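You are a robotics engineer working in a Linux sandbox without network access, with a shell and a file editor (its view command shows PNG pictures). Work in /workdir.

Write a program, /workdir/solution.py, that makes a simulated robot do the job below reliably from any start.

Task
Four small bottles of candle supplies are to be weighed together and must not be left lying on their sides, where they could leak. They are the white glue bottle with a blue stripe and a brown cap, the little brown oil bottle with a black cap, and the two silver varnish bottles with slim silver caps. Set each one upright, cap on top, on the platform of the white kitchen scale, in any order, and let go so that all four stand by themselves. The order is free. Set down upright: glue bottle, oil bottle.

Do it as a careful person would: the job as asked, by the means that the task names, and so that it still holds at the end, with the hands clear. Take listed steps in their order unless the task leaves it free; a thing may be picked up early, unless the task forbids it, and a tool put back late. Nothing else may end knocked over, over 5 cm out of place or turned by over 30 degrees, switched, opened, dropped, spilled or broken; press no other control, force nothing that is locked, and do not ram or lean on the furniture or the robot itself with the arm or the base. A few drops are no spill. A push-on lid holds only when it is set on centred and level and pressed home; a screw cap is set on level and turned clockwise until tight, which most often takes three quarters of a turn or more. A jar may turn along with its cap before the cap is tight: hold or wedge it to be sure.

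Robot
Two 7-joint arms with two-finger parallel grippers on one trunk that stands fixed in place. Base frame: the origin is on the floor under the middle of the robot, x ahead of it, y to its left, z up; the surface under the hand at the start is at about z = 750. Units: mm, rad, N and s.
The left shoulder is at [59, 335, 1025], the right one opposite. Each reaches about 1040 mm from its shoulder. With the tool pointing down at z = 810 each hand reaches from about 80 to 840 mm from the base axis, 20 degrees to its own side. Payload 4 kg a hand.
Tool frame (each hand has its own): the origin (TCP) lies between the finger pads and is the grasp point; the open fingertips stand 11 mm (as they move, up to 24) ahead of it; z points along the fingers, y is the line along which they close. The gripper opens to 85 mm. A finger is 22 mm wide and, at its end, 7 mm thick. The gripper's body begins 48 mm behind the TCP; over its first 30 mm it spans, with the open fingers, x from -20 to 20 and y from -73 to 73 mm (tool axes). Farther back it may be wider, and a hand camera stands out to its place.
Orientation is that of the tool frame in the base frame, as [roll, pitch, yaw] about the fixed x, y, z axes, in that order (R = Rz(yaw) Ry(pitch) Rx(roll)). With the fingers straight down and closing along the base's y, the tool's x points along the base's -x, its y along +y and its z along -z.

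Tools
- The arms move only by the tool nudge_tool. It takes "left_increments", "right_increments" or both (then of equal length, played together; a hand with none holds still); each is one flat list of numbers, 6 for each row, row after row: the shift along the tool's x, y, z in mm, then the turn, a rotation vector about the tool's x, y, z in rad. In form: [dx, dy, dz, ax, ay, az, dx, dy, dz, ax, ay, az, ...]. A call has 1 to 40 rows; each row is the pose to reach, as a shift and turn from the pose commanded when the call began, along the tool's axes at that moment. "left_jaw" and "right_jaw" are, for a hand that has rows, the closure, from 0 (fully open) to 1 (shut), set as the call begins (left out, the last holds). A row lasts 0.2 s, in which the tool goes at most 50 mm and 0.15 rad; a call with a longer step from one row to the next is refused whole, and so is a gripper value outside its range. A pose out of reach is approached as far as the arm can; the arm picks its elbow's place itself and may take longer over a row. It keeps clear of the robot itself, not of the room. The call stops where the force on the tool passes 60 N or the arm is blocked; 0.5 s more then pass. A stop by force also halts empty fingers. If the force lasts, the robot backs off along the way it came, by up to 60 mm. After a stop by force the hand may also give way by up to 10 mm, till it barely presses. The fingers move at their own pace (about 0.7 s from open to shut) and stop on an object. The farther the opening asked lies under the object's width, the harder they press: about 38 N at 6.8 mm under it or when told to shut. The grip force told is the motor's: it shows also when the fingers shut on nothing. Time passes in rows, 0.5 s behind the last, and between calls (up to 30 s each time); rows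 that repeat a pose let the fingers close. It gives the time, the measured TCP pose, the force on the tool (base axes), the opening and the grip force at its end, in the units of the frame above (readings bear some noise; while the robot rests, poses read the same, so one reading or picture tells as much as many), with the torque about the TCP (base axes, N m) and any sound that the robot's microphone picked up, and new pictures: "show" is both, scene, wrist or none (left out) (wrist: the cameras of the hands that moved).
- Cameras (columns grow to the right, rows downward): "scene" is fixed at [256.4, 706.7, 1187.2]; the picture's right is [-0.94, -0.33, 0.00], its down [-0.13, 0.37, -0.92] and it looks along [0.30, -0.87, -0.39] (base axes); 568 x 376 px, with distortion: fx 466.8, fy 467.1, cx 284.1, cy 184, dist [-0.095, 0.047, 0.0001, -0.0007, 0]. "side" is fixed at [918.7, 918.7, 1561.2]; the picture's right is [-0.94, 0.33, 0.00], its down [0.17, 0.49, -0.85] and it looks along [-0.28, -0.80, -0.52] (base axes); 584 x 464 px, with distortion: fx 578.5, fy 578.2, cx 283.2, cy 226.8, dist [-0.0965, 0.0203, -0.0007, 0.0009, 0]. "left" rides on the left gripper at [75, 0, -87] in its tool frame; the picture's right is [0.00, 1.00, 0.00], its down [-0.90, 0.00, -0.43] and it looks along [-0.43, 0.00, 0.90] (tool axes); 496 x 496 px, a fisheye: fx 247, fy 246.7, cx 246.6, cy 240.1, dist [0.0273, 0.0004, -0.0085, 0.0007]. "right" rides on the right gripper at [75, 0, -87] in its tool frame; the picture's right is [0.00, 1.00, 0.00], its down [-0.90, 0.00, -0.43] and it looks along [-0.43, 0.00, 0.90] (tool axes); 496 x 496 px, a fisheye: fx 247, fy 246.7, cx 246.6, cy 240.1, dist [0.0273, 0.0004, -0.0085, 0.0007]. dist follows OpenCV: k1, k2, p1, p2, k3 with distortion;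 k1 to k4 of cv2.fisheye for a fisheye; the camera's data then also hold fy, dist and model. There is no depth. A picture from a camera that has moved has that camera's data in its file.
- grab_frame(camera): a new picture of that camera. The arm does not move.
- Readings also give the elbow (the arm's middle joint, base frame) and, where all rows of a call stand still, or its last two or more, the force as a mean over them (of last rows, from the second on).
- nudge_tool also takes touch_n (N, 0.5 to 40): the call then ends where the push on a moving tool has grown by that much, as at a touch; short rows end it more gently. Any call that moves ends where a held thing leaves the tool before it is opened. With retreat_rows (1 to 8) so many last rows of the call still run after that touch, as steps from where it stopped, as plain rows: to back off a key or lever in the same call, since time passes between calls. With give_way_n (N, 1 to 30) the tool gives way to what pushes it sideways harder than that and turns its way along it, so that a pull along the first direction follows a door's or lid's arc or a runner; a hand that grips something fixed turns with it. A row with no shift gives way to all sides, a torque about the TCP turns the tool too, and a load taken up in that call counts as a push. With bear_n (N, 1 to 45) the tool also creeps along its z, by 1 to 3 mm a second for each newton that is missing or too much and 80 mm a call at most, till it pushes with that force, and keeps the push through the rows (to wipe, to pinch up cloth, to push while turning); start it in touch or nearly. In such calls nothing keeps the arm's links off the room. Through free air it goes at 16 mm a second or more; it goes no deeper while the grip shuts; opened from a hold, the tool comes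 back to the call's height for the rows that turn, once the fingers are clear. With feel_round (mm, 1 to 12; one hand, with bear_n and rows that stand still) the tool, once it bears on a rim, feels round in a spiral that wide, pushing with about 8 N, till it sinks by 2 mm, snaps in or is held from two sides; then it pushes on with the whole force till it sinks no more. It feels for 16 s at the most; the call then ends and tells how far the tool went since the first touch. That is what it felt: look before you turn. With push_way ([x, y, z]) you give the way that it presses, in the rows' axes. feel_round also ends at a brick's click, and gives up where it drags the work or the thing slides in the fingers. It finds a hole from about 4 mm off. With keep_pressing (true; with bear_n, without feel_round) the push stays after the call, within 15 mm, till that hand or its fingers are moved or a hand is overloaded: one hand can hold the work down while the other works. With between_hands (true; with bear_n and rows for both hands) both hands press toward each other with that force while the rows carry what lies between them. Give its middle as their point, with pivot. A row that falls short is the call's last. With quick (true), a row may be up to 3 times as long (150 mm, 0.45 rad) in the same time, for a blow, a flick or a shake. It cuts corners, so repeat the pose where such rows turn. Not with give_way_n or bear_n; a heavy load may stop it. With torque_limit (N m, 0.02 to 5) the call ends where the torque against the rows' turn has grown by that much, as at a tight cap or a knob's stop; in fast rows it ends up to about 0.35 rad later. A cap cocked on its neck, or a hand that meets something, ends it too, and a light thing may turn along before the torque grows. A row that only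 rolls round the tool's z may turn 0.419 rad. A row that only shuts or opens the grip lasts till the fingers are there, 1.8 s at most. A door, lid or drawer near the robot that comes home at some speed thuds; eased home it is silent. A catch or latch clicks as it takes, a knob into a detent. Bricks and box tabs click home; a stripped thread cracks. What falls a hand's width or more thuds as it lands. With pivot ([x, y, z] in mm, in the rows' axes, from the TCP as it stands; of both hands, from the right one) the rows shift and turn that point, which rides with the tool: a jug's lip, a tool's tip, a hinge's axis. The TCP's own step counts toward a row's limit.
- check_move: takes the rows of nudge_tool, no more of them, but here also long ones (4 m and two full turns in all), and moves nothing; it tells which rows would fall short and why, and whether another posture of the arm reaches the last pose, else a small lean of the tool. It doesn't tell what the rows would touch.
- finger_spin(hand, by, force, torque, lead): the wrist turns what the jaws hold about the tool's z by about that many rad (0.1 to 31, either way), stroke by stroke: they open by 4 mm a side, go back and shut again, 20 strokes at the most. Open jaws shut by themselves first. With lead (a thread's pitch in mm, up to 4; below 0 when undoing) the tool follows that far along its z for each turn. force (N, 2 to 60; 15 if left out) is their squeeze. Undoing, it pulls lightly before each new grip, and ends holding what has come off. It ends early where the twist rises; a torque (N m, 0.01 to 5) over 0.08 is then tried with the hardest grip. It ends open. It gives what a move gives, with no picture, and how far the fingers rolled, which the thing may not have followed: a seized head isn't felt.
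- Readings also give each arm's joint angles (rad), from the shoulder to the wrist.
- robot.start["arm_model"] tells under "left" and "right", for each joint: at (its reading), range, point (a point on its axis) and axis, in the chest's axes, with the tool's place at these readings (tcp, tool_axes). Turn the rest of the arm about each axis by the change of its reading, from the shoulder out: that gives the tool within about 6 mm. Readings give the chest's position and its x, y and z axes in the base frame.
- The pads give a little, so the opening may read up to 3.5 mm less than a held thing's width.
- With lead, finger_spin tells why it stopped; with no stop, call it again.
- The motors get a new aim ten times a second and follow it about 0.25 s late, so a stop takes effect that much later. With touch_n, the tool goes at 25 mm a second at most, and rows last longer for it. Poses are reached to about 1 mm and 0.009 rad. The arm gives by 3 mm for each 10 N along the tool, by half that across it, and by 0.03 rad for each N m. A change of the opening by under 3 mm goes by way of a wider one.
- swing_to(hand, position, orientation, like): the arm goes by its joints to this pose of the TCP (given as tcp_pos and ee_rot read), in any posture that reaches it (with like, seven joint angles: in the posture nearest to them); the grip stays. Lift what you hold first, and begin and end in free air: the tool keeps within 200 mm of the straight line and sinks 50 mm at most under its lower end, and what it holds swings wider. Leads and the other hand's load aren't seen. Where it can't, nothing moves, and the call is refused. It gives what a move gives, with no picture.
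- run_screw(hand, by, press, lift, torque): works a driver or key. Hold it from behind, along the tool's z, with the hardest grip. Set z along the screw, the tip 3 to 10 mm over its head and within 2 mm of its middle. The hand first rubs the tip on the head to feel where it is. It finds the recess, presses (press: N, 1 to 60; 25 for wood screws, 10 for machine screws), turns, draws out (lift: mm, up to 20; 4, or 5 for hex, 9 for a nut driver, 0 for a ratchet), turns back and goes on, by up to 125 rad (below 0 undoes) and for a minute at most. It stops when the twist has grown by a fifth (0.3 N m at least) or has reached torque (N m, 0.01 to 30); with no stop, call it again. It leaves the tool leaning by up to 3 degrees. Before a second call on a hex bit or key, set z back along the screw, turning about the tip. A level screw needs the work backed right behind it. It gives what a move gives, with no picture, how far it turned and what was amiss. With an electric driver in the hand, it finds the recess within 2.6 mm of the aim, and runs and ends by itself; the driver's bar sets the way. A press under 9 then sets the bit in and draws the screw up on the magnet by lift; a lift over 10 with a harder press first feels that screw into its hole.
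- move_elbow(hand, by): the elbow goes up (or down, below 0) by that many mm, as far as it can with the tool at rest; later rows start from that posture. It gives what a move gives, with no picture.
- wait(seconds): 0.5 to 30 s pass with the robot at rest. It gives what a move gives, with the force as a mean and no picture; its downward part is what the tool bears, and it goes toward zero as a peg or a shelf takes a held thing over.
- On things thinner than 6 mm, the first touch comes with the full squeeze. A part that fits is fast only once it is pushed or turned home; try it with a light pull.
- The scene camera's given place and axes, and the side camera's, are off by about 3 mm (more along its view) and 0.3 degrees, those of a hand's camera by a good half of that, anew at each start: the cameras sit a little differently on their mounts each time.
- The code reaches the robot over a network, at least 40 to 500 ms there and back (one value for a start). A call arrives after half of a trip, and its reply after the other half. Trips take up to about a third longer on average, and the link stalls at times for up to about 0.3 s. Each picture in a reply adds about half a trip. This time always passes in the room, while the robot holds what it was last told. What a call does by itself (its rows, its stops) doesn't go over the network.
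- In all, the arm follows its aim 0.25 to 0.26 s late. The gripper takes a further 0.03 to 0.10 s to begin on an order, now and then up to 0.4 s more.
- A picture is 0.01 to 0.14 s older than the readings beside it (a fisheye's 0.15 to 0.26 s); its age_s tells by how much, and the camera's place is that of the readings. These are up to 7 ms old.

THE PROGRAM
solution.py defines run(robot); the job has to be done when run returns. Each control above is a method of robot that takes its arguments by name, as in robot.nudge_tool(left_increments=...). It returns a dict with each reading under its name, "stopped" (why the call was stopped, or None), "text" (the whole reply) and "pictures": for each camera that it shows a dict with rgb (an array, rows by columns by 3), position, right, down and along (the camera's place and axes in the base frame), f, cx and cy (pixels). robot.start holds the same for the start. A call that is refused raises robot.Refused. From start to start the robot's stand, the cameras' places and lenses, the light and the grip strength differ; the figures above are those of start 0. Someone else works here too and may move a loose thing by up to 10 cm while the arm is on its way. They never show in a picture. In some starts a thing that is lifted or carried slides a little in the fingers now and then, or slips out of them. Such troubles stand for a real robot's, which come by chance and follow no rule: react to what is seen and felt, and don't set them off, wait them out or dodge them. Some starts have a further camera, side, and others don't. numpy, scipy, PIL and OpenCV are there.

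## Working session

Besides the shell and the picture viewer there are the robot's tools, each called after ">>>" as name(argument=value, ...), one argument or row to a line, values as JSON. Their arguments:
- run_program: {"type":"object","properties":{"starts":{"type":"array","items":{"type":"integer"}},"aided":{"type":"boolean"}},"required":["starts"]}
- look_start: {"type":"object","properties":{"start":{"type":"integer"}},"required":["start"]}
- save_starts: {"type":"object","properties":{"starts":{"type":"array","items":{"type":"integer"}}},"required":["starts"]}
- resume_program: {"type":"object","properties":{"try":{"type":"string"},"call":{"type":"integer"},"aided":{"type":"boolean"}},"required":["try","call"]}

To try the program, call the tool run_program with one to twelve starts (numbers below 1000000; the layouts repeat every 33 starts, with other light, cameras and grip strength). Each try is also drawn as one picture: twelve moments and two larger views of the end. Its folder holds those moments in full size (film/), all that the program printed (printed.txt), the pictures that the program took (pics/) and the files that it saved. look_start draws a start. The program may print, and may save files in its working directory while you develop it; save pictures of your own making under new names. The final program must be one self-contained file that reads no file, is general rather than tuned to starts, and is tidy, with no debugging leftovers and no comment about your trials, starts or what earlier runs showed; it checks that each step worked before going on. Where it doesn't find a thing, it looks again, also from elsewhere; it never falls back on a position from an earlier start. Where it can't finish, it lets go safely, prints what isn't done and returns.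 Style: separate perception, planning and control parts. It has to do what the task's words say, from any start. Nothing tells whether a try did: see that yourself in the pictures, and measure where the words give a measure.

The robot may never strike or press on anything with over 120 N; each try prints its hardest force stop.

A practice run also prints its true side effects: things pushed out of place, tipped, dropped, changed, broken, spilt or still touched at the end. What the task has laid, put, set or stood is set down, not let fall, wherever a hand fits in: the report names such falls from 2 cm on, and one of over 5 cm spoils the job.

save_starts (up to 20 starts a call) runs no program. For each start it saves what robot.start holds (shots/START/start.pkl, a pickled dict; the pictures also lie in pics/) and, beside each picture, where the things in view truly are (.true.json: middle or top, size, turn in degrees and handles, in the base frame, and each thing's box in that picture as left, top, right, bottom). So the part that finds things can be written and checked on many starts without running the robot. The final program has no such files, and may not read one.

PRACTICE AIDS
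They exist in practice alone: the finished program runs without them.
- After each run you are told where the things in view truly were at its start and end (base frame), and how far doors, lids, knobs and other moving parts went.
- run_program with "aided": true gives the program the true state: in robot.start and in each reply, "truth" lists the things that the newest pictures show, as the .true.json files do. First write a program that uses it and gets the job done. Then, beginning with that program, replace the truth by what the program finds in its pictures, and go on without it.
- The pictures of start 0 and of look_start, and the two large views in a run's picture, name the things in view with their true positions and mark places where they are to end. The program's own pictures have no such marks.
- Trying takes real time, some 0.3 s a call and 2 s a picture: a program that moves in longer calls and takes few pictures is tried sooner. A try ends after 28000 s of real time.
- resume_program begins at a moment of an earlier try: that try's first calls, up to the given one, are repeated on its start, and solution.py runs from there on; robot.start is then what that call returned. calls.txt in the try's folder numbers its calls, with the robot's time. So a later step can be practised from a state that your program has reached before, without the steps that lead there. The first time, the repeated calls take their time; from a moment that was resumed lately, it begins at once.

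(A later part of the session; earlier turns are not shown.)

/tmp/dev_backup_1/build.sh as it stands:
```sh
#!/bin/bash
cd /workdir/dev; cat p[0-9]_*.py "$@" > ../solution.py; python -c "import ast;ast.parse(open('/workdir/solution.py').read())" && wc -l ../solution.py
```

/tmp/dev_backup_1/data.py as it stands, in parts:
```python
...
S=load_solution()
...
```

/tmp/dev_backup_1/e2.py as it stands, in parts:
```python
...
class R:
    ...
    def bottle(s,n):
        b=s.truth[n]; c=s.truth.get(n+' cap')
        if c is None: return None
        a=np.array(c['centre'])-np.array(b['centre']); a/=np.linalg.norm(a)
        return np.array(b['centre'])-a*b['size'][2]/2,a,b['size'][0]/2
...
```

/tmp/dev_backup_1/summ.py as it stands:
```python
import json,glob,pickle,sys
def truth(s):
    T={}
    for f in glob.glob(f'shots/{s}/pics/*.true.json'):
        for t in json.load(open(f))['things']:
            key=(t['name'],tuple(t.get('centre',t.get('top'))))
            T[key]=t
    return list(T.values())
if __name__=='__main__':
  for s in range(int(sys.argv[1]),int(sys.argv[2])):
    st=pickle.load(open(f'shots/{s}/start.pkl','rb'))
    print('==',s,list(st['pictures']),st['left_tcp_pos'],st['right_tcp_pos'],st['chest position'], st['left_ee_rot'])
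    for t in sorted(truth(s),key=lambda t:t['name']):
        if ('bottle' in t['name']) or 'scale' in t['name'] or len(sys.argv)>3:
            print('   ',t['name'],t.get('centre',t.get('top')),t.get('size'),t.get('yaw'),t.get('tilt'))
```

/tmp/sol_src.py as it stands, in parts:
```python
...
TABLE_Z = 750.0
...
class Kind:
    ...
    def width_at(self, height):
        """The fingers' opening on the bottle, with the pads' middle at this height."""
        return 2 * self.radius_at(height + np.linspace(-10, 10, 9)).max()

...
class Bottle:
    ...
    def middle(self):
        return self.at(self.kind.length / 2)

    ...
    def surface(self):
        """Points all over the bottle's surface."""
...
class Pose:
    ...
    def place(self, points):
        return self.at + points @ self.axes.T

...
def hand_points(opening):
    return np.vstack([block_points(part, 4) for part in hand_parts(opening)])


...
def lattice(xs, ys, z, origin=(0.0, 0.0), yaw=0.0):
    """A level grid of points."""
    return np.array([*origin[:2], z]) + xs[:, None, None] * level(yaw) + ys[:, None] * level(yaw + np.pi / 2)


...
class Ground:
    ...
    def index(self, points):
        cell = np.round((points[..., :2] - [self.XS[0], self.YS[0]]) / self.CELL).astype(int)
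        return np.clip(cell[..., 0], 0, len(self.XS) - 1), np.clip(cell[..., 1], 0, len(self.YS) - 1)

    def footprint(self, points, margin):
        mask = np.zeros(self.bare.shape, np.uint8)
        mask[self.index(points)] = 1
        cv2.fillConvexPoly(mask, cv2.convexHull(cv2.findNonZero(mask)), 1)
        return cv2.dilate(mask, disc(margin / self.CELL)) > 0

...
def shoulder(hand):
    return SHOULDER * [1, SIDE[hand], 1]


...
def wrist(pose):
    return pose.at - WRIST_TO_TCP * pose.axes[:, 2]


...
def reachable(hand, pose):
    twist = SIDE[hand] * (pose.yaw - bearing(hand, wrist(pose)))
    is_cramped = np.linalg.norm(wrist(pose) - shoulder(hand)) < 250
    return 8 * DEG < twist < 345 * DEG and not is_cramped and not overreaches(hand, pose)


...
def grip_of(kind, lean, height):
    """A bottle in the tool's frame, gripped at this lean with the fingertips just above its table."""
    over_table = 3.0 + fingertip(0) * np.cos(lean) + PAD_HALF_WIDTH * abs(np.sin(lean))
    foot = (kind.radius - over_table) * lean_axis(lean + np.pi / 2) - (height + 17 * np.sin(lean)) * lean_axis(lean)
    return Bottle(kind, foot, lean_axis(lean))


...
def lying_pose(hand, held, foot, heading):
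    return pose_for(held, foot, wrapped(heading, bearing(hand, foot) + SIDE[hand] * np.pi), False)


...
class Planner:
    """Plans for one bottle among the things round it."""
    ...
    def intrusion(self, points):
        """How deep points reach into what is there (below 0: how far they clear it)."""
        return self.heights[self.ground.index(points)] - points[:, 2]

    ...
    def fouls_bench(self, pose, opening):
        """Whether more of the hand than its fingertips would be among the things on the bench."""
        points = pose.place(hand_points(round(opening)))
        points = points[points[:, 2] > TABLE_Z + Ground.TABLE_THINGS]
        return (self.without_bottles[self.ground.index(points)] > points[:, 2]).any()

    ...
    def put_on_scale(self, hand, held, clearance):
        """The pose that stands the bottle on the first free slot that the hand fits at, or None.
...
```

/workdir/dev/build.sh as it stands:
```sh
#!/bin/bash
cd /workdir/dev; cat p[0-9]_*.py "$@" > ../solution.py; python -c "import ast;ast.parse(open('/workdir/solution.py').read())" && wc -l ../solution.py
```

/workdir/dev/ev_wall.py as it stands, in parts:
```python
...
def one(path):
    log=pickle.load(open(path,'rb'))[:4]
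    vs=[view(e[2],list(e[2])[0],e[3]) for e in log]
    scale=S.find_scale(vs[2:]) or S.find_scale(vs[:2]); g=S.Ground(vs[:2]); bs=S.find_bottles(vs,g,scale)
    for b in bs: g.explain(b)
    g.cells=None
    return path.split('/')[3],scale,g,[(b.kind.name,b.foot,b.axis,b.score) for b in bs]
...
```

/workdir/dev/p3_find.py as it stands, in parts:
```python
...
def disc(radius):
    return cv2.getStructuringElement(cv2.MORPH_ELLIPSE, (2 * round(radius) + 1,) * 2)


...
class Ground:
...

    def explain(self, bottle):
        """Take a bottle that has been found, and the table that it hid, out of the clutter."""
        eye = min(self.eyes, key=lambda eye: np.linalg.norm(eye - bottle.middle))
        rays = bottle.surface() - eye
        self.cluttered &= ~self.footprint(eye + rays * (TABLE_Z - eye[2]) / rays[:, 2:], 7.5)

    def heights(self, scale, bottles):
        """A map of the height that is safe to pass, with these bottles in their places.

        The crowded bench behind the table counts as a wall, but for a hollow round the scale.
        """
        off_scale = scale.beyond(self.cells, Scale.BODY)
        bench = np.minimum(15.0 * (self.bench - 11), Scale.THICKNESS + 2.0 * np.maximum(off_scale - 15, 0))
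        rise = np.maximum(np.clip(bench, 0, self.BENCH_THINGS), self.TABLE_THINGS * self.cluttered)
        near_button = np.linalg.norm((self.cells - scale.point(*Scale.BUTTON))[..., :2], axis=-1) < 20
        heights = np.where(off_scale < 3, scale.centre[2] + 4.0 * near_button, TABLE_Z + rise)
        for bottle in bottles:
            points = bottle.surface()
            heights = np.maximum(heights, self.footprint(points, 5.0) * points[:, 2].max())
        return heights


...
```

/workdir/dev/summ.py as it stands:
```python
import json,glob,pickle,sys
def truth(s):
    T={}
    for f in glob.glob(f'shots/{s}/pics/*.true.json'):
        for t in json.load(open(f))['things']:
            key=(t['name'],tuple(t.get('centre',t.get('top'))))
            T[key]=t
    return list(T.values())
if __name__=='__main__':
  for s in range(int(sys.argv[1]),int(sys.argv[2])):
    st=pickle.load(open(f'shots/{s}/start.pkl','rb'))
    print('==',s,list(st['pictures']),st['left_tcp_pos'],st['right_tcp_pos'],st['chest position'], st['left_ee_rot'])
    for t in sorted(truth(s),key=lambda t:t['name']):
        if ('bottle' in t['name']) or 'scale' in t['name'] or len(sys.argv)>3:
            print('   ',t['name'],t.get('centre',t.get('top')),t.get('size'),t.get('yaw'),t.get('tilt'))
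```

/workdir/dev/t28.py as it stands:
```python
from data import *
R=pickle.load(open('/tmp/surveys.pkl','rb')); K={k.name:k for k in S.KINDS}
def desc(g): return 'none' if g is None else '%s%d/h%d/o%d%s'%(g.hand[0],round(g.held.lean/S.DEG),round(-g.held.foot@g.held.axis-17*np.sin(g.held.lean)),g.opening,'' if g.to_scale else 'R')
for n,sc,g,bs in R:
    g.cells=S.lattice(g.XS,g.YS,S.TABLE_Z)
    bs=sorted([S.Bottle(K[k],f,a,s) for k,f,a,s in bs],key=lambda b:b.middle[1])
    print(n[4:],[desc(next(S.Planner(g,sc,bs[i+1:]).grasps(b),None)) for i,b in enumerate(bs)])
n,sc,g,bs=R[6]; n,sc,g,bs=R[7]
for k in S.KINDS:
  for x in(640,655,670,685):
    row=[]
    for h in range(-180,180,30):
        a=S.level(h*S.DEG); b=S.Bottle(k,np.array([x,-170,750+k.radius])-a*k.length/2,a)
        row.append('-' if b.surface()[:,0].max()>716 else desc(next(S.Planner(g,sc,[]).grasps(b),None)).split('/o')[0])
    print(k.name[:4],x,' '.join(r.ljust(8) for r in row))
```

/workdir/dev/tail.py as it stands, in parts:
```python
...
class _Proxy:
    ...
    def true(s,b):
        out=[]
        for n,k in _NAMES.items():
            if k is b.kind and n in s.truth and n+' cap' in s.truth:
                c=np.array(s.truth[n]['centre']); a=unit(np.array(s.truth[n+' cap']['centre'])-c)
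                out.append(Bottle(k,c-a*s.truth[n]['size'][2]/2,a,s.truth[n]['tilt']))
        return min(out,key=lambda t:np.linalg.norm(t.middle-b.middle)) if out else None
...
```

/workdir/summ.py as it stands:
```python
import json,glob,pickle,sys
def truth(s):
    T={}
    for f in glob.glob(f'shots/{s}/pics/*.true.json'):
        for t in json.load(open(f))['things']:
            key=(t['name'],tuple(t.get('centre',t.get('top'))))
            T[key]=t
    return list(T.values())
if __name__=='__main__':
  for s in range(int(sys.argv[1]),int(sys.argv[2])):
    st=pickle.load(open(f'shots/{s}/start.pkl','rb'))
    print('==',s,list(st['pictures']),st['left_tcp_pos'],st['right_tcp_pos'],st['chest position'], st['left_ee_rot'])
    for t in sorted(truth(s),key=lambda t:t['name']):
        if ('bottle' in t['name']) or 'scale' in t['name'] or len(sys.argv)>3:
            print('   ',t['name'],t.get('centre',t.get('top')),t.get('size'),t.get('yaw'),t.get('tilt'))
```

View /workdir/start0/pics/000_side.png

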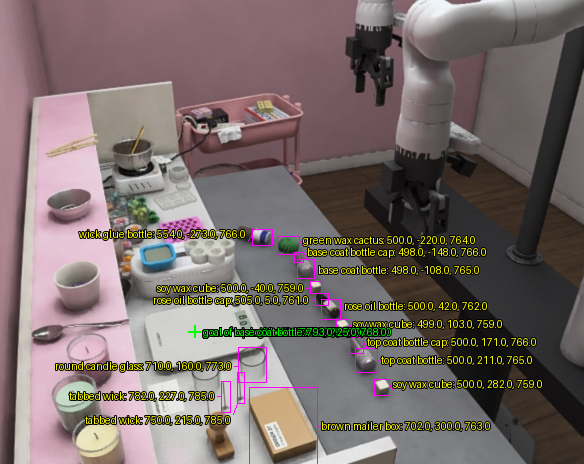

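```bash
cd /workdir && cat dev/data.py && ls runs | tail -30 && ls shots | head -50
```

```text
import pickle,glob,sys,numpy as np
sys.path.insert(0,'/workdir/dev')
import types
def load_solution():
    m=types.ModuleType('sol'); sys.modules['sol']=m
    src=''.join(open(f).read() for f in sorted(glob.glob('/workdir/dev/p[0-9]_*.py')))
    open('/tmp/sol_src.py','w').write(src)
    exec(compile(src,'/tmp/sol_src.py','exec'),m.__dict__); return m
S=load_solution()
from scipy.spatial.transform import Rotation as Rot
NAMES={'wick glue bottle':S.GLUE,'rose oil bottle':S.OIL,'base coat bottle':S.VARNISH,'top coat bottle':S.VARNISH}
def pose(r,h): return S.Pose.from_axes(r[h+'_tcp_pos'],Rot.from_euler('xyz',r[h+'_ee_rot']).as_matrix(),0)
def view(pics,cam,r): return S.View(pics[cam],[(pose(r,h),r[h+'_grip_width']) for h in('left','right')])
def true_bottle(tr,n):
    if n not in tr or n+' cap' not in tr: return None
    b=np.array(tr[n]['centre']); c=np.array(tr[n+' cap']['centre']); 
    if not 30<np.linalg.norm(c-b)<48: return None
    a=(c-b)/np.linalg.norm(c-b)
    return S.Bottle(NAMES[n],b-a*tr[n]['size'][2]/2,a)
def start_data(s):
    from summ import truth
    st=pickle.load(open(f'/workdir/shots/{s}/start.pkl','rb'))
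    return st,{t['name']:t for t in truth(s)}
011_start19
011_start20
011_start21
011_start22
011_start9
012_start23
012_start24
012_start25
012_start26
013_start27
013_start28
013_start29
013_start30
013_start31
013_start32
013_start40
013_start41
013_start42
013_start43
014_start30
014_start44
015_start45
015_start46
015_start47
015_start48
016_start49
016_start50
016_start51
017_start49
018_start49
0
1
10
11
12
13
14
15
16
17
18
19
2
20
21
22
23
24
25
26
27
28
29
3
30
31
32
33
34
35
36
37
38
39
4
5
6
7
8
9
```

```bash
cd /workdir/dev && cat > /tmp/t.py <<'E'
import sys; sys.path.insert(0,'/workdir/dev')
from summ import truth
for s in (0,1,2):
    print('--',s)
    for t in truth(s):
        c=t.get('centre') or t.get('top')
        print(t['name'].ljust(28),c,t.get('size'),t.get('turn'),t.get('tilt'))
E
python /tmp/t.py | head -120; grep -n "bench" /tmp/dev_backup_1/p3_find.py
```

```text
-- 0
-- 1
-- 2
69:        self.bench = self.off_table * (self.XS[:, None] > np.average(self.XS, weights=table.sum(1) + 1e-9))
99:        bench = np.minimum(3.0 * (self.bench - 5), Scale.THICKNESS + 2.0 * np.maximum(off_scale - 15, 0))
100:        rise = np.maximum(np.clip(bench, 0, self.BENCH_THINGS), self.TABLE_THINGS * self.cluttered)
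192:    """The bottles on the table and the scale; if some are amiss, also those on the bench close by."""
199:    def on_bench(places):
209:        bottles = best_set([bottle for bottle in candidates(TABLE_Z, on_bench) if bottle.score > 1.3 * BELIEVED], bottles)
```

```bash
cd /workdir/dev && cat summ.py | head -30; ls ../shots/0 ../shots/0/pics; python - <<'E'
import json,glob
for s in (0,1,2):
    seen={}
    for f in glob.glob(f'/workdir/shots/{s}/pics/*.true.json'):
        d=json.load(open(f))
        for t in (d if isinstance(d,list) else d.get('things',d)):
            seen[t['name']]=t
    print('--',s)
    for n,t in seen.items(): print(n.ljust(26),{k:v for k,v in t.items() if k not in('name','box')})
E
```

```text
import json,glob,pickle,sys
def truth(s):
    T={}
    for f in glob.glob(f'shots/{s}/pics/*.true.json'):
        for t in json.load(open(f))['things']:
            key=(t['name'],tuple(t.get('centre',t.get('top'))))
            T[key]=t
    return list(T.values())
if __name__=='__main__':
  for s in range(int(sys.argv[1]),int(sys.argv[2])):
    st=pickle.load(open(f'shots/{s}/start.pkl','rb'))
    print('==',s,list(st['pictures']),st['left_tcp_pos'],st['right_tcp_pos'],st['chest position'], st['left_ee_rot'])
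    for t in sorted(truth(s),key=lambda t:t['name']):
        if ('bottle' in t['name']) or 'scale' in t['name'] or len(sys.argv)>3:
            print('   ',t['name'],t.get('centre',t.get('top')),t.get('size'),t.get('yaw'),t.get('tilt'))
../shots/0:
pics
start.pkl

../shots/0/pics:
000_left.json
000_left.png
000_left.true.json
000_right.json
000_right.png
000_right.true.json
000_scene.json
000_scene.png
000_scene.true.json
000_side.json
000_side.png
000_side.true.json
-- 0
wick glue bottle           {'centre': [554.0, -273.0, 766.0], 'size': [33.0, 33.0, 43.0], 'yaw': -135.0, 'tilt': 90, 'foot_top_z': [743.0, 790.0]}
kitchen scale pan          {'top': [793.0, 25.0, 768.0], 'size': [146.0, 140.0], 'yaw': -90.0}
rose oil bottle            {'centre': [500.0, 42.0, 762.0], 'size': [24.0, 24.0, 50.0], 'yaw': 11.0, 'tilt': 92, 'foot_top_z': [745.0, 778.0]}
top coat bottle            {'centre': [500.0, 211.0, 765.0], 'size': [31.0, 31.0, 41.0], 'yaw': -90.0, 'tilt': 88, 'foot_top_z': [749.0, 781.0]}
base coat bottle           {'centre': [498.0, -108.0, 765.0], 'size': [31.0, 31.0, 41.0], 'yaw': -14.0, 'tilt': 88, 'foot_top_z': [747.0, 783.0]}
soy wax cube               {'centre': [500.0, -40.0, 759.0], 'size': [20.0, 20.0, 18.0], 'yaw': -90.0, 'tilt': 0, 'foot_top_z': [750.0, 768.0]}
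top coat bottle cap        {'centre': [500.0, 171.0, 766.0], 'size': [18.0, 18.0, 38.0], 'yaw': -90.0, 'tilt': 88, 'foot_top_z': [757.0, 776.0]}
brown mailer box           {'centre': [702.0, 300.0, 763.0], 'size': [125.0, 76.0, 26.0], 'yaw': -88.0, 'tilt': 0, 'foot_top_z': [750.0, 776.0]}
round candle glass         {'centre': [710.0, 160.0, 773.0], 'size': [52.0, 52.0, 45.0], 'yaw': -90.0, 'tilt': 0, 'foot_top_z': [750.0, 795.0]}
tabbed wick                {'centre': [782.0, 227.0, 785.0], 'size': [15.0, 15.0, 70.0], 'yaw': -90.0, 'tilt': 0, 'foot_top_z': [750.0, 820.0]}
rose oil bottle cap        {'centre': [505.0, 5.0, 761.0], 'size': [21.0, 21.0, 23.0], 'yaw': 11.0, 'tilt': 92, 'foot_top_z': [747.0, 775.0]}
base coat bottle cap       {'centre': [498.0, -148.0, 766.0], 'size': [18.0, 18.0, 38.0], 'yaw': -14.0, 'tilt': 88, 'foot_top_z': [756.0, 777.0]}
green wax cactus           {'centre': [500.0, -220.0, 764.0], 'size': [52.0, 52.0, 28.0], 'yaw': -90.0, 'tilt': 0, 'foot_top_z': [750.0, 778.0]}
-- 1
wick glue bottle           {'centre': [604.0, -323.0, 766.0], 'size': [33.0, 33.0, 43.0], 'yaw': -135.0, 'tilt': 90, 'foot_top_z': [743.0, 790.0]}
kitchen scale pan          {'top': [843.0, -25.0, 768.0], 'size': [146.0, 140.0], 'yaw': -90.0}
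rose oil bottle            {'centre': [550.0, -9.0, 762.0], 'size': [24.0, 24.0, 50.0], 'yaw': 11.0, 'tilt': 92, 'foot_top_z': [745.0, 778.0]}
top coat bottle            {'centre': [550.0, 161.0, 765.0], 'size': [31.0, 31.0, 41.0], 'yaw': -90.0, 'tilt': 88, 'foot_top_z': [749.0, 781.0]}
base coat bottle           {'centre': [548.0, -158.0, 765.0], 'size': [31.0, 31.0, 41.0], 'yaw': -14.0, 'tilt': 88, 'foot_top_z': [747.0, 783.0]}
top coat bottle cap        {'centre': [550.0, 121.0, 766.0], 'size': [18.0, 18.0, 38.0], 'yaw': -90.0, 'tilt': 88, 'foot_top_z': [757.0, 776.0]}
soy wax cube               {'centre': [550.0, -90.0, 759.0], 'size': [20.0, 20.0, 18.0], 'yaw': -90.0, 'tilt': 0, 'foot_top_z': [750.0, 768.0]}
base coat bottle cap       {'centre': [548.0, -198.0, 766.0], 'size': [18.0, 18.0, 38.0], 'yaw': -14.0, 'tilt': 88, 'foot_top_z': [756.0, 777.0]}
green wax cactus           {'centre': [550.0, -270.0, 764.0], 'size': [52.0, 52.0, 28.0], 'yaw': -90.0, 'tilt': 0, 'foot_top_z': [750.0, 778.0]}
rose oil bottle cap        {'centre': [555.0, -45.0, 761.0], 'size': [21.0, 21.0, 23.0], 'yaw': 11.0, 'tilt': 92, 'foot_top_z': [747.0, 775.0]}
seven-cup succulent mould  {'centre': [761.0, -213.0, 836.0], 'size': [116.0, 106.0, 24.0], 'yaw': -80.0, 'tilt': 0, 'foot_top_z': [824.0, 848.0]}
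-- 2
wick glue bottle           {'centre': [604.0, -273.0, 766.0], 'size': [33.0, 33.0, 43.0], 'yaw': -135.0, 'tilt': 90, 'foot_top_z': [743.0, 790.0]}
kitchen scale pan          {'top': [843.0, 25.0, 768.0], 'size': [146.0, 140.0], 'yaw': -90.0}
rose oil bottle            {'centre': [550.0, 41.0, 762.0], 'size': [24.0, 24.0, 50.0], 'yaw': 11.0, 'tilt': 92, 'foot_top_z': [745.0, 778.0]}
top coat bottle            {'centre': [550.0, 211.0, 765.0], 'size': [31.0, 31.0, 41.0], 'yaw': -90.0, 'tilt': 88, 'foot_top_z': [749.0, 781.0]}
base coat bottle           {'centre': [548.0, -108.0, 765.0], 'size': [31.0, 31.0, 41.0], 'yaw': -14.0, 'tilt': 88, 'foot_top_z': [747.0, 783.0]}
top coat bottle cap        {'centre': [550.0, 171.0, 766.0], 'size': [18.0, 18.0, 38.0], 'yaw': -90.0, 'tilt': 88, 'foot_top_z': [757.0, 776.0]}
base coat bottle cap       {'centre': [548.0, -148.0, 766.0], 'size': [18.0, 18.0, 38.0], 'yaw': -14.0, 'tilt': 88, 'foot_top_z': [756.0, 777.0]}
green wax cactus           {'centre': [550.0, -220.0, 764.0], 'size': [52.0, 52.0, 28.0], 'yaw': -90.0, 'tilt': 0, 'foot_top_z': [750.0, 778.0]}
soy wax cube               {'centre': [550.0, -40.0, 759.0], 'size': [20.0, 20.0, 18.0], 'yaw': -90.0, 'tilt': 0, 'foot_top_z': [750.0, 768.0]}
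rose oil bottle cap        {'centre': [555.0, 5.0, 761.0], 'size': [21.0, 21.0, 23.0], 'yaw': 11.0, 'tilt': 92, 'foot_top_z': [747.0, 775.0]}
wick glue bottle cap       {'centre': [634.0, -303.0, 766.0], 'size': [30.0, 30.0, 42.0], 'yaw': -135.0, 'tilt': 90, 'foot_top_z': [745.0, 787.0]}
seven-cup succulent mould  {'centre': [761.0, -163.0, 836.0], 'size': [116.0, 106.0, 24.0], 'yaw': -80.0, 'tilt': 0, 'foot_top_z': [824.0, 848.0]}
```

```bash
cd /workdir/dev && cat > t29.py <<'E'
from data import *
R=pickle.load(open('/tmp/surveys.pkl','rb')); K={k.name:k for k in S.KINDS}
for n,sc,g,bs in R:
    g.cells=S.lattice(g.XS,g.YS,S.TABLE_Z)
    b=[S.Bottle(K[k],f,a,s) for k,f,a,s in bs if k.startswith('glue')][0]
    out=[]
    for lean in (30,35,40,45):
        held=S.grip_of(b.kind,lean*S.DEG,32)
        pose=S.lying_pose('right',held,b.foot,np.arctan2(b.axis[1],b.axis[0]))
        P=pose.place(S.hand_points(58)); d=g.bench[g.index(P)]; h=P[:,2]-750
        out.append('%d: '%lean+' '.join('%3d'%d[h<H].max() for H in (60,75,90,100,110)))
    print(n[4:].ljust(8),np.round(b.middle[:2]),' | '.join(out))
i=np.argsort(-d*(h<110))[:6]; print(np.round(P[i]),d[i])
E
python t29.py
```

```text
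start18  [ 617. -338.] 30:   0   0   0   9   9 | 35:   0   0   9  14  14 | 40:   2   7  19  19  31 | 45:  11  21  21  35  35
start19  [ 619. -287.] 30:   0   0   2  11  11 | 35:   0   2  11  16  16 | 40:   4   9  21  21  33 | 45:  11  23  23  38  38
start20  [ 616. -286.] 30:   0   0   2   9   9 | 35:   0   2   9  14  14 | 40:   4   9  19  19  33 | 45:  11  23  23  38  38
start21  [ 619. -289.] 30:   0   0   2  11  11 | 35:   0   2  11  16  16 | 40:   4   9  21  21  33 | 45:  11  23  23  38  38
start22  [ 616. -288.] 30:   0   0   2   7   9 | 35:   0   2   9  14  14 | 40:   4   9  19  19  33 | 45:  11  23  23  38  38
start9   [ 568. -286.] 30:   0   0   4   9  11 | 35:   0   2  11  16  16 | 40:   4  11  21  21  33 | 45:  14  23  23  40  40
start27  [ 614. -293.] 30:   0   0   0   7   9 | 35:   0   0   9  14  14 | 40:   2   7  19  19  31 | 45:   9  21  21  35  35
start28  [ 616. -289.] 30:   0   0   2   7   9 | 35:   0   2   9  14  14 | 40:   4   9  19  19  33 | 45:  11  23  23  38  38
start29  [ 620. -290.] 30:   0   0   0   7   7 | 35:   0   0   7  11  11 | 40:   2   7  16  16  31 | 45:   9  21  21  35  35
start30  [ 618. -288.] 30:   0   0   2   9   9 | 35:   0   0   9  14  14 | 40:   2   9  19  19  31 | 45:  11  21  23  38  38
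start31  [ 620. -288.] 30:   0   0   2   9   9 | 35:   0   0   9  14  14 | 40:   4   9  19  19  31 | 45:  11  23  23  38  38
start32  [ 617. -291.] 30:   0   0   0   9   9 | 35:   0   0   9  14  14 | 40:   2   7  19  19  31 | 45:   9  21  21  35  35
start40  [ 619. -338.] 30:   0   0   4  11  11 | 35:   0   4  11  16  16 | 40:   7  11  21  21  35 | 45:  14  26  26  40  40
start41  [ 617. -287.] 30:   0   0   2   9  11 | 35:   0   2  11  16  16 | 40:   4   9  21  21  33 | 45:  11  23  23  38  38
start42  [ 570. -287.] 30:   0   0   2   9   9 | 35:   0   0   9  14  14 | 40:   2   9  19  19  31 | 45:  11  23  23  38  38
start43  [ 619. -338.] 30:   0   0   2  10  10 | 35:   0   2  11  16  16 | 40:   4   9  19  19  33 | 45:  11  23  23  38  38
start45  [ 569. -286.] 30:   0   0   2   9   9 | 35:   0   2  11  16  16 | 40:   4   9  19  19  33 | 45:  11  23  23  38  38
start46  [ 618. -337.] 30:   0   0   4  11  11 | 35:   0   2  11  16  16 | 40:   7  11  21  21  35 | 45:  14  26  26  40  40
start47  [ 620. -286.] 30:   0   0   0   9   9 | 35:   0   0   9  14  14 | 40:   2   7  19  19  31 | 45:  11  21  21  35  35
start48  [ 569. -290.] 30:   0   0   2  11  11 | 35:   0   2  11  16  16 | 40:   4   9  19  19  33 | 45:  11  23  23  38  38
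start49  [ 618. -339.] 30:   0   0   2   9   9 | 35:   0   0   9  14  14 | 40:   4   9  19  19  31 | 45:  11  23  23  38  38
start50  [ 618. -288.] 30:   0   0   2   9   9 | 35:   0   2   9  14  14 | 40:   4   9  19  19  33 | 45:  11  23  23  38  38
start51  [ 618. -337.] 30:   0   0   2   9  10 | 35:   0   0  11  16  16 | 40:   4  10  21  21  31 | 45:  14  23  23  39  39
[[ 734. -399.  847.]
 [ 719. -413.  824.]
 [ 720. -340.  830.]
 [ 716. -383.  826.]
 [ 716. -417.  847.]
 [ 715. -409.  830.]] [39.23575  23.875    23.875    21.487501 21.487501 21.487501]
```

```bash
cd /workdir && sed -i 's/15.0 \* (self.bench - 11)/8.0 * (self.bench - 7)/' dev/p3_find.py && dev/build.sh tail.py && cd dev && python t28.py; grep -h "grasp glue" ../runs/013*/printed.txt | cut -c1-100 | head -20
```

```text
1323 ../solution.py
start18 ['r35/h32/o58', 'r45/h26/o56', 'r45/h27/o49', 'r45/h19/o56']
start19 ['r-25/h62/o55R', 'r45/h26/o56', 'r45/h27/o49', 'r45/h26/o56']
start20 ['r30/h32/o58', 'r45/h26/o56', 'r45/h27/o49', 'r45/h33/o56']
start21 ['r30/h32/o58', 'r45/h26/o56', 'r45/h27/o49', 'r50/h33/o56']
start22 ['r30/h32/o58', 'r45/h26/o56', 'r45/h27/o49', 'r45/h33/o56']
start9 ['r20/h62/o55R', 'r45/h33/o56', 'r45/h27/o49', 'r45/h56/o43']
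start27 ['r35/h32/o58', 'r45/h26/o56', 'r45/h27/o49', 'r45/h26/o56']
start28 ['r30/h39/o58', 'r45/h26/o56', 'r45/h27/o49', 'r45/h26/o56']
start29 ['r35/h32/o58', 'r45/h26/o56', 'r45/h27/o49', 'r50/h33/o56']
start30 ['r35/h32/o58', 'r45/h26/o56', 'r45/h27/o49', 'r55/h33/o56']
start31 ['r35/h32/o58', 'r45/h26/o56', 'r45/h27/o49', 'r45/h26/o56']
start32 ['r30/h39/o58', 'r45/h26/o56', 'r45/h27/o49', 'r45/h26/o56']
start40 ['r30/h32/o58', 'r45/h26/o56', 'r45/h27/o49', 'r45/h26/o56']
start41 ['r30/h39/o58', 'r45/h26/o56', 'r45/h27/o49', 'r45/h33/o56']
start42 ['r35/h25/o58', 'r45/h33/o56', 'r45/h27/o49', 'r45/h56/o43']
start43 ['r35/h32/o58', 'r45/h26/o56', 'r45/h27/o49', 'r45/h26/o56']
start45 ['r35/h25/o58', 'r45/h26/o56', 'r55/h34/o49', 'r45/h56/o43']
start46 ['r30/h39/o58', 'r45/h26/o56', 'r45/h27/o49', 'r45/h26/o56']
start47 ['r35/h32/o58', 'r45/h26/o56', 'r45/h27/o49', 'r55/h33/o56']
start48 ['r35/h32/o58', 'r45/h26/o56', 'r45/h34/o49', 'r45/h56/o43']
start49 ['r30/h32/o58', 'r45/h26/o56', 'r45/h27/o49', 'r45/h26/o56']
start50 ['r35/h32/o58', 'r45/h26/o56', 'r45/h27/o49', 'r45/h26/o56']
start51 ['r30/h39/o58', 'r45/h26/o56', 'r45/h27/o49', 'r45/h26/o56']
glue 640 r45/h32  r45/h32  r45/h32  r45/h32  r0/h32   r0/h32   r0/h32   r-5/h32  r0/h32   l45/h32  l45/h32  l45/h32 
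glue 655 r45/h32  r45/h32  r45/h32  none     r-10/h32 r0/h32   r0/h32   r-5/h32  r-10/h32 none     l45/h32  l45/h32 
glue 670 r45/h32  r45/h32  r50/h39  none     r-40/h32 r0/h32   r0/h32   r0/h32   r-40/h32 none     l50/h39  l45/h32 
glue 685 -        -        -        none     -        -        -        -        -        none     -        -       
oil  640 r45/h27  r45/h27  r45/h27  r45/h27  r0/h27   r0/h27   r0/h27   r-5/h27  r0/h27   l45/h27  l45/h27  l45/h27 
oil  655 r45/h27  r45/h27  r45/h27  none     r-5/h27  r0/h27   r0/h27   r-5/h27  r-5/h27  none     l45/h27  l45/h27 
oil  670 r45/h27  r45/h27  r50/h27  none     r-30/h27 r0/h27   r0/h27   r0/h27   r-30/h27 none     l50/h27  l45/h27 
oil  685 -        -        r45/h57  none     r-45/h13 -        -        -        r-45/h13 none     l45/h57  -       
varn 640 r45/h26  r45/h26  r45/h26  r45/h26  r0/h26   r0/h26   r0/h26   r-5/h26  r0/h26   l45/h26  l45/h26  l45/h26 
varn 655 r45/h26  r45/h26  r45/h26  none     r0/h26   r0/h26   r0/h26   r-5/h26  r0/h26   none     l45/h26  l45/h26 
varn 670 r45/h26  r45/h33  r55/h33  none     r-35/h26 r0/h26   r0/h26   r0/h26   r-35/h26 none     l55/h33  l45/h33 
varn 685 -        -        -        none     none     -        -        -        none     none     -        -       
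  10 grasp glue right lean 40 yaw -45 open 59 put yaw 11 True
  10 grasp glue right lean 30 yaw -45 open 59 put yaw 11 True
  10 grasp glue right lean 35 yaw -45 open 59 put yaw 11 True
  16 grasp glue right lean 40 yaw -45 open 59 put yaw 11 True
  10 grasp glue right lean 40 yaw -45 open 59 put yaw 11 True
  10 grasp glue right lean 40 yaw -45 open 59 put yaw 11 True
  10 grasp glue right lean 30 yaw -45 open 59 put yaw 10 True
  10 grasp glue right lean 40 yaw -45 open 59 put yaw 11 True
  10 grasp glue right lean 40 yaw -44 open 59 put yaw 13 True
  10 grasp glue right lean 35 yaw -45 open 55 put yaw 8 True
```

```bash
cd /workdir/dev && cat > t30.py <<'E'
from data import *
R=pickle.load(open('/tmp/surveys.pkl','rb')); K={k.name:k for k in S.KINDS}
for n,sc,g,bs in R:
    if n[4:] not in('start19','start9','start20','start28','start18'): continue
    g.cells=S.lattice(g.XS,g.YS,S.TABLE_Z)
    bs=sorted([S.Bottle(K[k],f,a,s) for k,f,a,s in bs],key=lambda b:b.middle[1]); b=bs[0]
    P=S.Planner(g,sc,bs[1:]); print(n,np.round(b.foot),np.degrees(np.arctan2(b.axis[1],b.axis[0])))
    for lean in (25,30,35,40,45):
      for h in (25,32,39):
        held=S.grip_of(b.kind,lean*S.DEG,h)
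        pose=S.lying_pose('right',held,b.foot,np.arctan2(b.axis[1],b.axis[0]))
        w=b.kind.width_at(h)
        pts=pose.place(S.hand_points(round(w+26))); I=P.intrusion(pts); i=I.argmax()
        print('  ',lean,h,'reach',S.reachable('right',pose),'span %.0f'%np.linalg.norm(S.wrist(pose)-S.shoulder('right')),'fouls',P.fouls_bench(pose,w+26),P.fouls_bench(pose,w+14),'crowd %.0f'%I.clip(0).sum(),np.round(pts[i]),'put',P.put_on_scale('right',held,8.) is not None)
E
python t30.py
```

```text
011_start18 [ 587. -308.  766.] -44.956386696712386
   25 25 reach True span 650 fouls False False crowd 0 [ 632. -311.  757.] put False
   25 32 reach True span 656 fouls False False crowd 0 [ 637. -316.  757.] put True
   25 39 reach True span 661 fouls False False crowd 0 [ 642. -321.  757.] put True
   30 25 reach True span 670 fouls False False crowd 0 [ 631. -310.  757.] put True
   30 32 reach True span 676 fouls False False crowd 0 [ 636. -315.  757.] put True
   30 39 reach True span 681 fouls False False crowd 0 [ 641. -320.  757.] put True
   35 25 reach True span 689 fouls False False crowd 0 [ 631. -310.  757.] put True
   35 32 reach True span 695 fouls False False crowd 0 [ 636. -315.  757.] put True
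   35 39 reach True span 701 fouls True True crowd 4 [ 715. -336.  843.] put True
   40 25 reach True span 708 fouls True True crowd 2 [ 723. -389.  858.] put True
   40 32 reach True span 714 fouls True True crowd 23 [ 714. -409.  836.] put True
   40 39 reach True span 720 fouls True True crowd 120 [ 716. -385.  835.] put True
   45 25 reach False span 726 fouls True True crowd 16 [ 728. -394.  847.] put True
   45 32 reach False span 732 fouls True True crowd 176 [ 718. -413.  824.] put True
   45 39 reach False span 738 fouls True True crowd 390 [ 717. -412.  816.] put True
011_start19 [ 589. -258.  766.] -44.71985708052864
   25 25 reach True span 648 fouls False False crowd 94 [ 634. -260.  757.] put False
   25 32 reach True span 653 fouls False False crowd 60 [ 630. -257.  766.] put True
   25 39 reach True span 658 fouls False False crowd 34 [ 629. -256.  766.] put True
   30 25 reach True span 666 fouls False False crowd 127 [ 633. -260.  757.] put True
   30 32 reach True span 672 fouls False False crowd 94 [ 634. -260.  761.] put True
   30 39 reach True span 677 fouls False False crowd 32 [ 630. -256.  768.] put True
   35 25 reach True span 684 fouls False False crowd 139 [ 633. -259.  757.] put True
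   35 32 reach True span 690 fouls False False crowd 82 [ 633. -260.  761.] put True
   35 39 reach True span 695 fouls True True crowd 64 [ 717. -286.  843.] put True
   40 25 reach True span 702 fouls True True crowd 114 [ 632. -259.  756.] put True
   40 32 reach True span 708 fouls True True crowd 97 [ 716. -285.  837.] put True
   40 39 reach True span 713 fouls True True crowd 188 [ 718. -334.  835.] put True
   45 25 reach True span 719 fouls True True crowd 165 [ 715. -357.  824.] put True
   45 32 reach False span 725 fouls True True crowd 303 [ 720. -362.  824.] put True
   45 39 reach False span 731 fouls True True crowd 503 [ 719. -361.  816.] put True
011_start20 [ 585. -256.  766.] -44.75338223501502
   25 25 reach True span 644 fouls False False crowd 0 [ 630. -259.  757.] put False
   25 32 reach True span 649 fouls False False crowd 0 [ 635. -264.  757.] put True
   25 39 reach True span 655 fouls False False crowd 0 [ 640. -269.  757.] put True
   30 25 reach True span 663 fouls False False crowd 10 [ 619. -248.  775.] put True
   30 32 reach True span 668 fouls False False crowd 0 [ 635. -264.  757.] put True
   30 39 reach True span 673 fouls False False crowd 0 [ 640. -269.  757.] put True
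   35 25 reach True span 681 fouls False False crowd 8 [ 620. -249.  776.] put True
   35 32 reach True span 686 fouls False False crowd 0 [ 634. -263.  757.] put True
   35 39 reach True span 692 fouls True True crowd 4 [ 713. -284.  843.] put True
   40 25 reach True span 699 fouls True True crowd 7 [ 619. -248.  775.] put True
   40 32 reach True span 704 fouls True True crowd 23 [ 713. -357.  836.] put True
   40 39 reach True span 710 fouls True True crowd 139 [ 715. -333.  835.] put True
   45 25 reach True span 716 fouls True True crowd 56 [ 712. -356.  824.] put True
   45 32 reach True span 722 fouls True True crowd 217 [ 717. -361.  824.] put True
   45 39 reach False span 727 fouls True True crowd 445 [ 716. -360.  816.] put True
011_start9 [ 537. -256.  766.] -44.826009194134585
   25 25 reach True span 596 fouls False False crowd 94 [ 578. -254.  760.] put False
   25 32 reach True span 601 fouls False False crowd 138 [ 587. -264.  757.] put True
   25 39 reach True span 607 fouls False False crowd 70 [ 588. -264.  760.] put True
   30 25 reach True span 615 fouls False False crowd 88 [ 577. -254.  761.] put True
   30 32 reach True span 620 fouls False False crowd 114 [ 588. -264.  759.] put True
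   30 39 reach True span 626 fouls False False crowd 66 [ 587. -264.  761.] put True
   35 25 reach True span 633 fouls False False crowd 67 [ 578. -255.  763.] put True
   35 32 reach True span 639 fouls False False crowd 97 [ 587. -264.  759.] put True
   35 39 reach True span 644 fouls True True crowd 73 [ 588. -265.  763.] put True
   40 25 reach True span 651 fouls True True crowd 54 [ 578. -255.  763.] put True
   40 32 reach True span 656 fouls True True crowd 152 [ 665. -357.  836.] put True
   40 39 reach True span 662 fouls True True crowd 206 [ 664. -357.  827.] put True
   45 25 reach True span 668 fouls True True crowd 103 [ 664. -356.  824.] put True
   45 32 reach True span 674 fouls True True crowd 352 [ 669. -361.  824.] put True
   45 39 reach True span 680 fouls True True crowd 544 [ 668. -360.  816.] put True
013_start28 [ 586. -259.  766.] -44.603179122090665
   25 25 reach True span 645 fouls False False crowd 62 [ 621. -253.  763.] put False
   25 32 reach True span 650 fouls False False crowd 60 [ 621. -253.  766.] put True
   25 39 reach True span 655 fouls False False crowd 0 [ 640. -272.  757.] put True
   30 25 reach True span 663 fouls False False crowd 51 [ 621. -253.  764.] put True
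   30 32 reach True span 669 fouls False False crowd 41 [ 621. -253.  768.] put True
   30 39 reach True span 674 fouls False False crowd 0 [ 640. -271.  757.] put True
   35 25 reach True span 682 fouls False False crowd 53 [ 621. -253.  765.] put True
   35 32 reach True span 687 fouls False False crowd 30 [ 622. -253.  769.] put True
   35 39 reach True span 693 fouls True True crowd 1 [ 713. -360.  846.] put True
   40 25 reach True span 700 fouls True True crowd 50 [ 621. -253.  766.] put True
   40 32 reach True span 705 fouls True True crowd 39 [ 713. -360.  836.] put True
   40 39 reach True span 711 fouls True True crowd 130 [ 718. -365.  836.] put True
   45 25 reach True span 717 fouls True True crowd 80 [ 712. -359.  824.] put True
   45 32 reach False span 723 fouls True True crowd 215 [ 717. -364.  824.] put True
   45 39 reach False span 728 fouls True True crowd 413 [ 716. -363.  816.] put True
```

```bash
cd /workdir/dev && cat > t31.py <<'E'
from data import *
import cv2
R=pickle.load(open('/tmp/surveys.pkl','rb')); K={k.name:k for k in S.KINDS}
ims=[]
for n,sc,g,bs in R:
    if n[4:] not in('start19','start9','start28','start42'): continue
    g.cells=S.lattice(g.XS,g.YS,S.TABLE_Z)
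    bs=[S.Bottle(K[k],f,a,s) for k,f,a,s in bs]
    im=np.zeros(g.bare.shape+(3,),np.uint8); im[g.bare]=(90,90,90); im[g.cluttered]=(0,0,255); im[g.off_table>0]=(90,0,0)
    for b in bs: im[g.footprint(b.surface(),0)]=(0,200,0)
    i,j=g.index(np.array([sc.centre[0]-380,sc.centre[1]-400.,0])); 
    ims.append(cv2.resize(im[i:i+110,j:j+290][::-1,::-1],None,fx=2,fy=2,interpolation=cv2.INTER_NEAREST))
cv2.imwrite('/tmp/cl.png',np.vstack([np.hstack(ims[:2]),np.hstack(ims[2:])]))
E
python t31.py
```

```text
(no output)
```

View /tmp/cl.png

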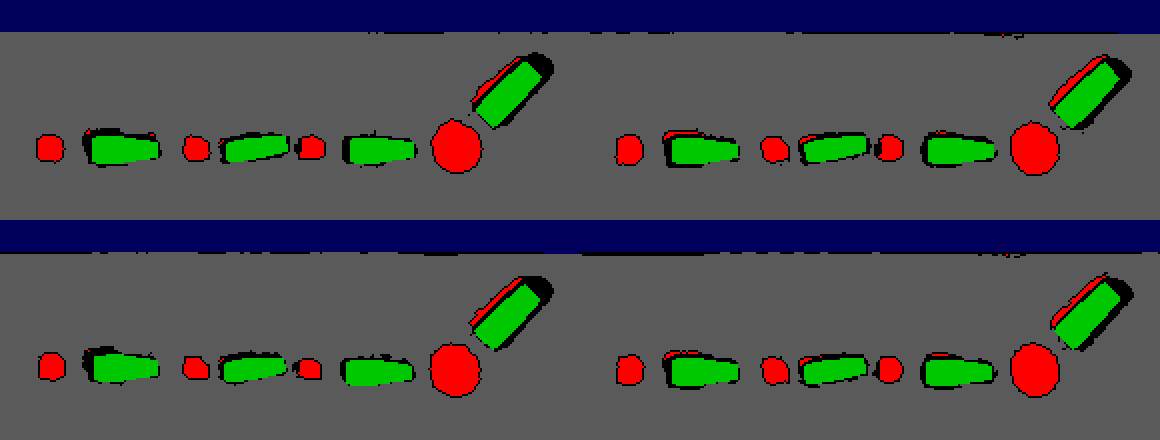

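```bash
cd /workdir/dev && python - <<'E'
s=open('p3_find.py').read()
old=s[s.index('    def explain(self, bottle):'):s.index('    def heights(self, scale, bottles):')]
new='''    def explain(self, bottle):
        """Take a bottle that has been found out of the clutter, with the table it hid and thin strips beside that."""
        eye = min(self.eyes, key=lambda eye: np.linalg.norm(eye - bottle.middle))
        rays = bottle.surface() - eye
        hidden = eye + rays * (TABLE_Z - eye[2]) / rays[:, 2:]
        self.cluttered &= ~self.footprint(hidden, 7.5)
        solid = cv2.morphologyEx(self.cluttered.astype(np.uint8), cv2.MORPH_OPEN, disc(2)) > 0
        self.cluttered &= solid | ~self.footprint(hidden, 20.0)

'''
open('p3_find.py','w').write(s.replace(old,new))
for f in ('t28.py','t31.py'):
    t=open(f).read()
    if f=='t28.py': t=t.replace("    print(n[4:],","    for b in bs: g.explain(b)\n    print(n[4:],").split('n,sc,g,bs=R[6]')[0]; open('t32.py','w').write(t)
    else: open(f,'w').write(t.replace("    im=np.zeros","    for b in bs: g.explain(b)\n    im=np.zeros"))
E
python t32.py; python t31.py
```

```text
start18 ['r35/h32/o58', 'r45/h26/o56', 'r45/h27/o49', 'r45/h26/o56']
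start19 ['r35/h32/o58', 'r45/h26/o56', 'r45/h27/o49', 'r45/h26/o56']
start20 ['r35/h32/o58', 'r45/h26/o56', 'r45/h27/o49', 'r45/h26/o56']
start21 ['r35/h32/o58', 'r45/h26/o56', 'r45/h27/o49', 'r45/h26/o56']
start22 ['r35/h32/o58', 'r45/h26/o56', 'r45/h27/o49', 'r45/h26/o56']
start9 ['r35/h32/o58', 'r45/h26/o56', 'r45/h27/o49', 'r45/h26/o56']
start27 ['r35/h32/o58', 'r45/h26/o56', 'r45/h27/o49', 'r45/h26/o56']
start28 ['r35/h32/o58', 'r45/h26/o56', 'r45/h27/o49', 'r45/h26/o56']
start29 ['r35/h32/o58', 'r45/h26/o56', 'r45/h27/o49', 'r45/h26/o56']
start30 ['r35/h32/o58', 'r45/h26/o56', 'r45/h27/o49', 'r45/h26/o56']
start31 ['r35/h32/o58', 'r45/h26/o56', 'r45/h27/o49', 'r45/h26/o56']
start32 ['r35/h32/o58', 'r45/h26/o56', 'r45/h27/o49', 'r45/h26/o56']
start40 ['r35/h32/o58', 'r45/h26/o56', 'r45/h27/o49', 'r45/h26/o56']
start41 ['r35/h32/o58', 'r45/h26/o56', 'r45/h27/o49', 'r45/h26/o56']
start42 ['r35/h32/o58', 'r45/h26/o56', 'r45/h27/o49', 'r45/h26/o56']
start43 ['r35/h32/o58', 'r45/h26/o56', 'r45/h27/o49', 'r45/h26/o56']
start45 ['r35/h32/o58', 'r45/h26/o56', 'r45/h27/o49', 'r45/h26/o56']
start46 ['r35/h32/o58', 'r45/h26/o56', 'r45/h27/o49', 'r45/h26/o56']
start47 ['r35/h32/o58', 'r45/h26/o56', 'r45/h27/o49', 'r45/h26/o56']
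start48 ['r35/h32/o58', 'r45/h26/o56', 'r45/h27/o49', 'r45/h26/o56']
start49 ['r35/h32/o58', 'r45/h26/o56', 'r45/h27/o49', 'r45/h26/o56']
start50 ['r35/h32/o58', 'r45/h26/o56', 'r45/h27/o49', 'r45/h26/o56']
start51 ['r35/h32/o58', 'r45/h26/o56', 'r45/h27/o49', 'r45/h26/o56']
```

View /tmp/cl.png

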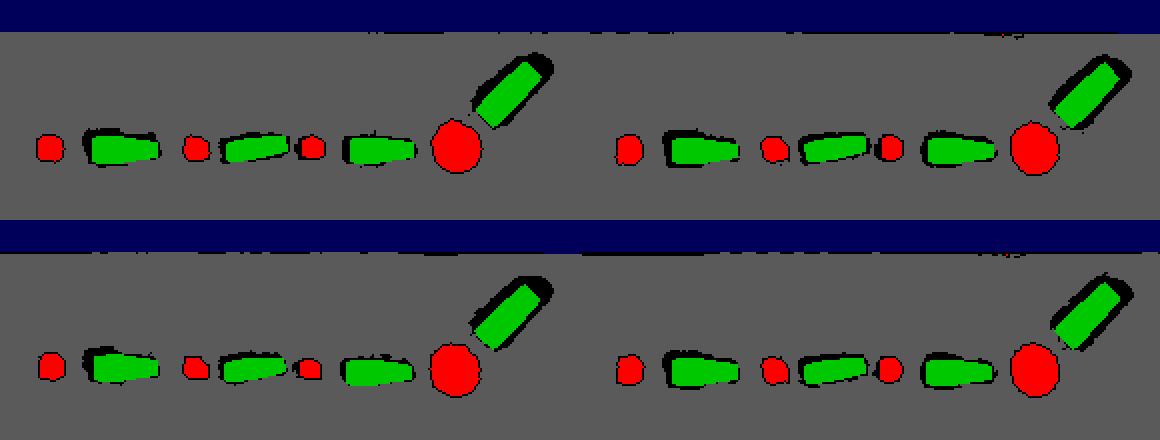

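```bash
cd /workdir && cp -r dev /tmp/dev_backup_2 2>/dev/null; dev/build.sh tail.py
```

```text
1326 ../solution.py
```

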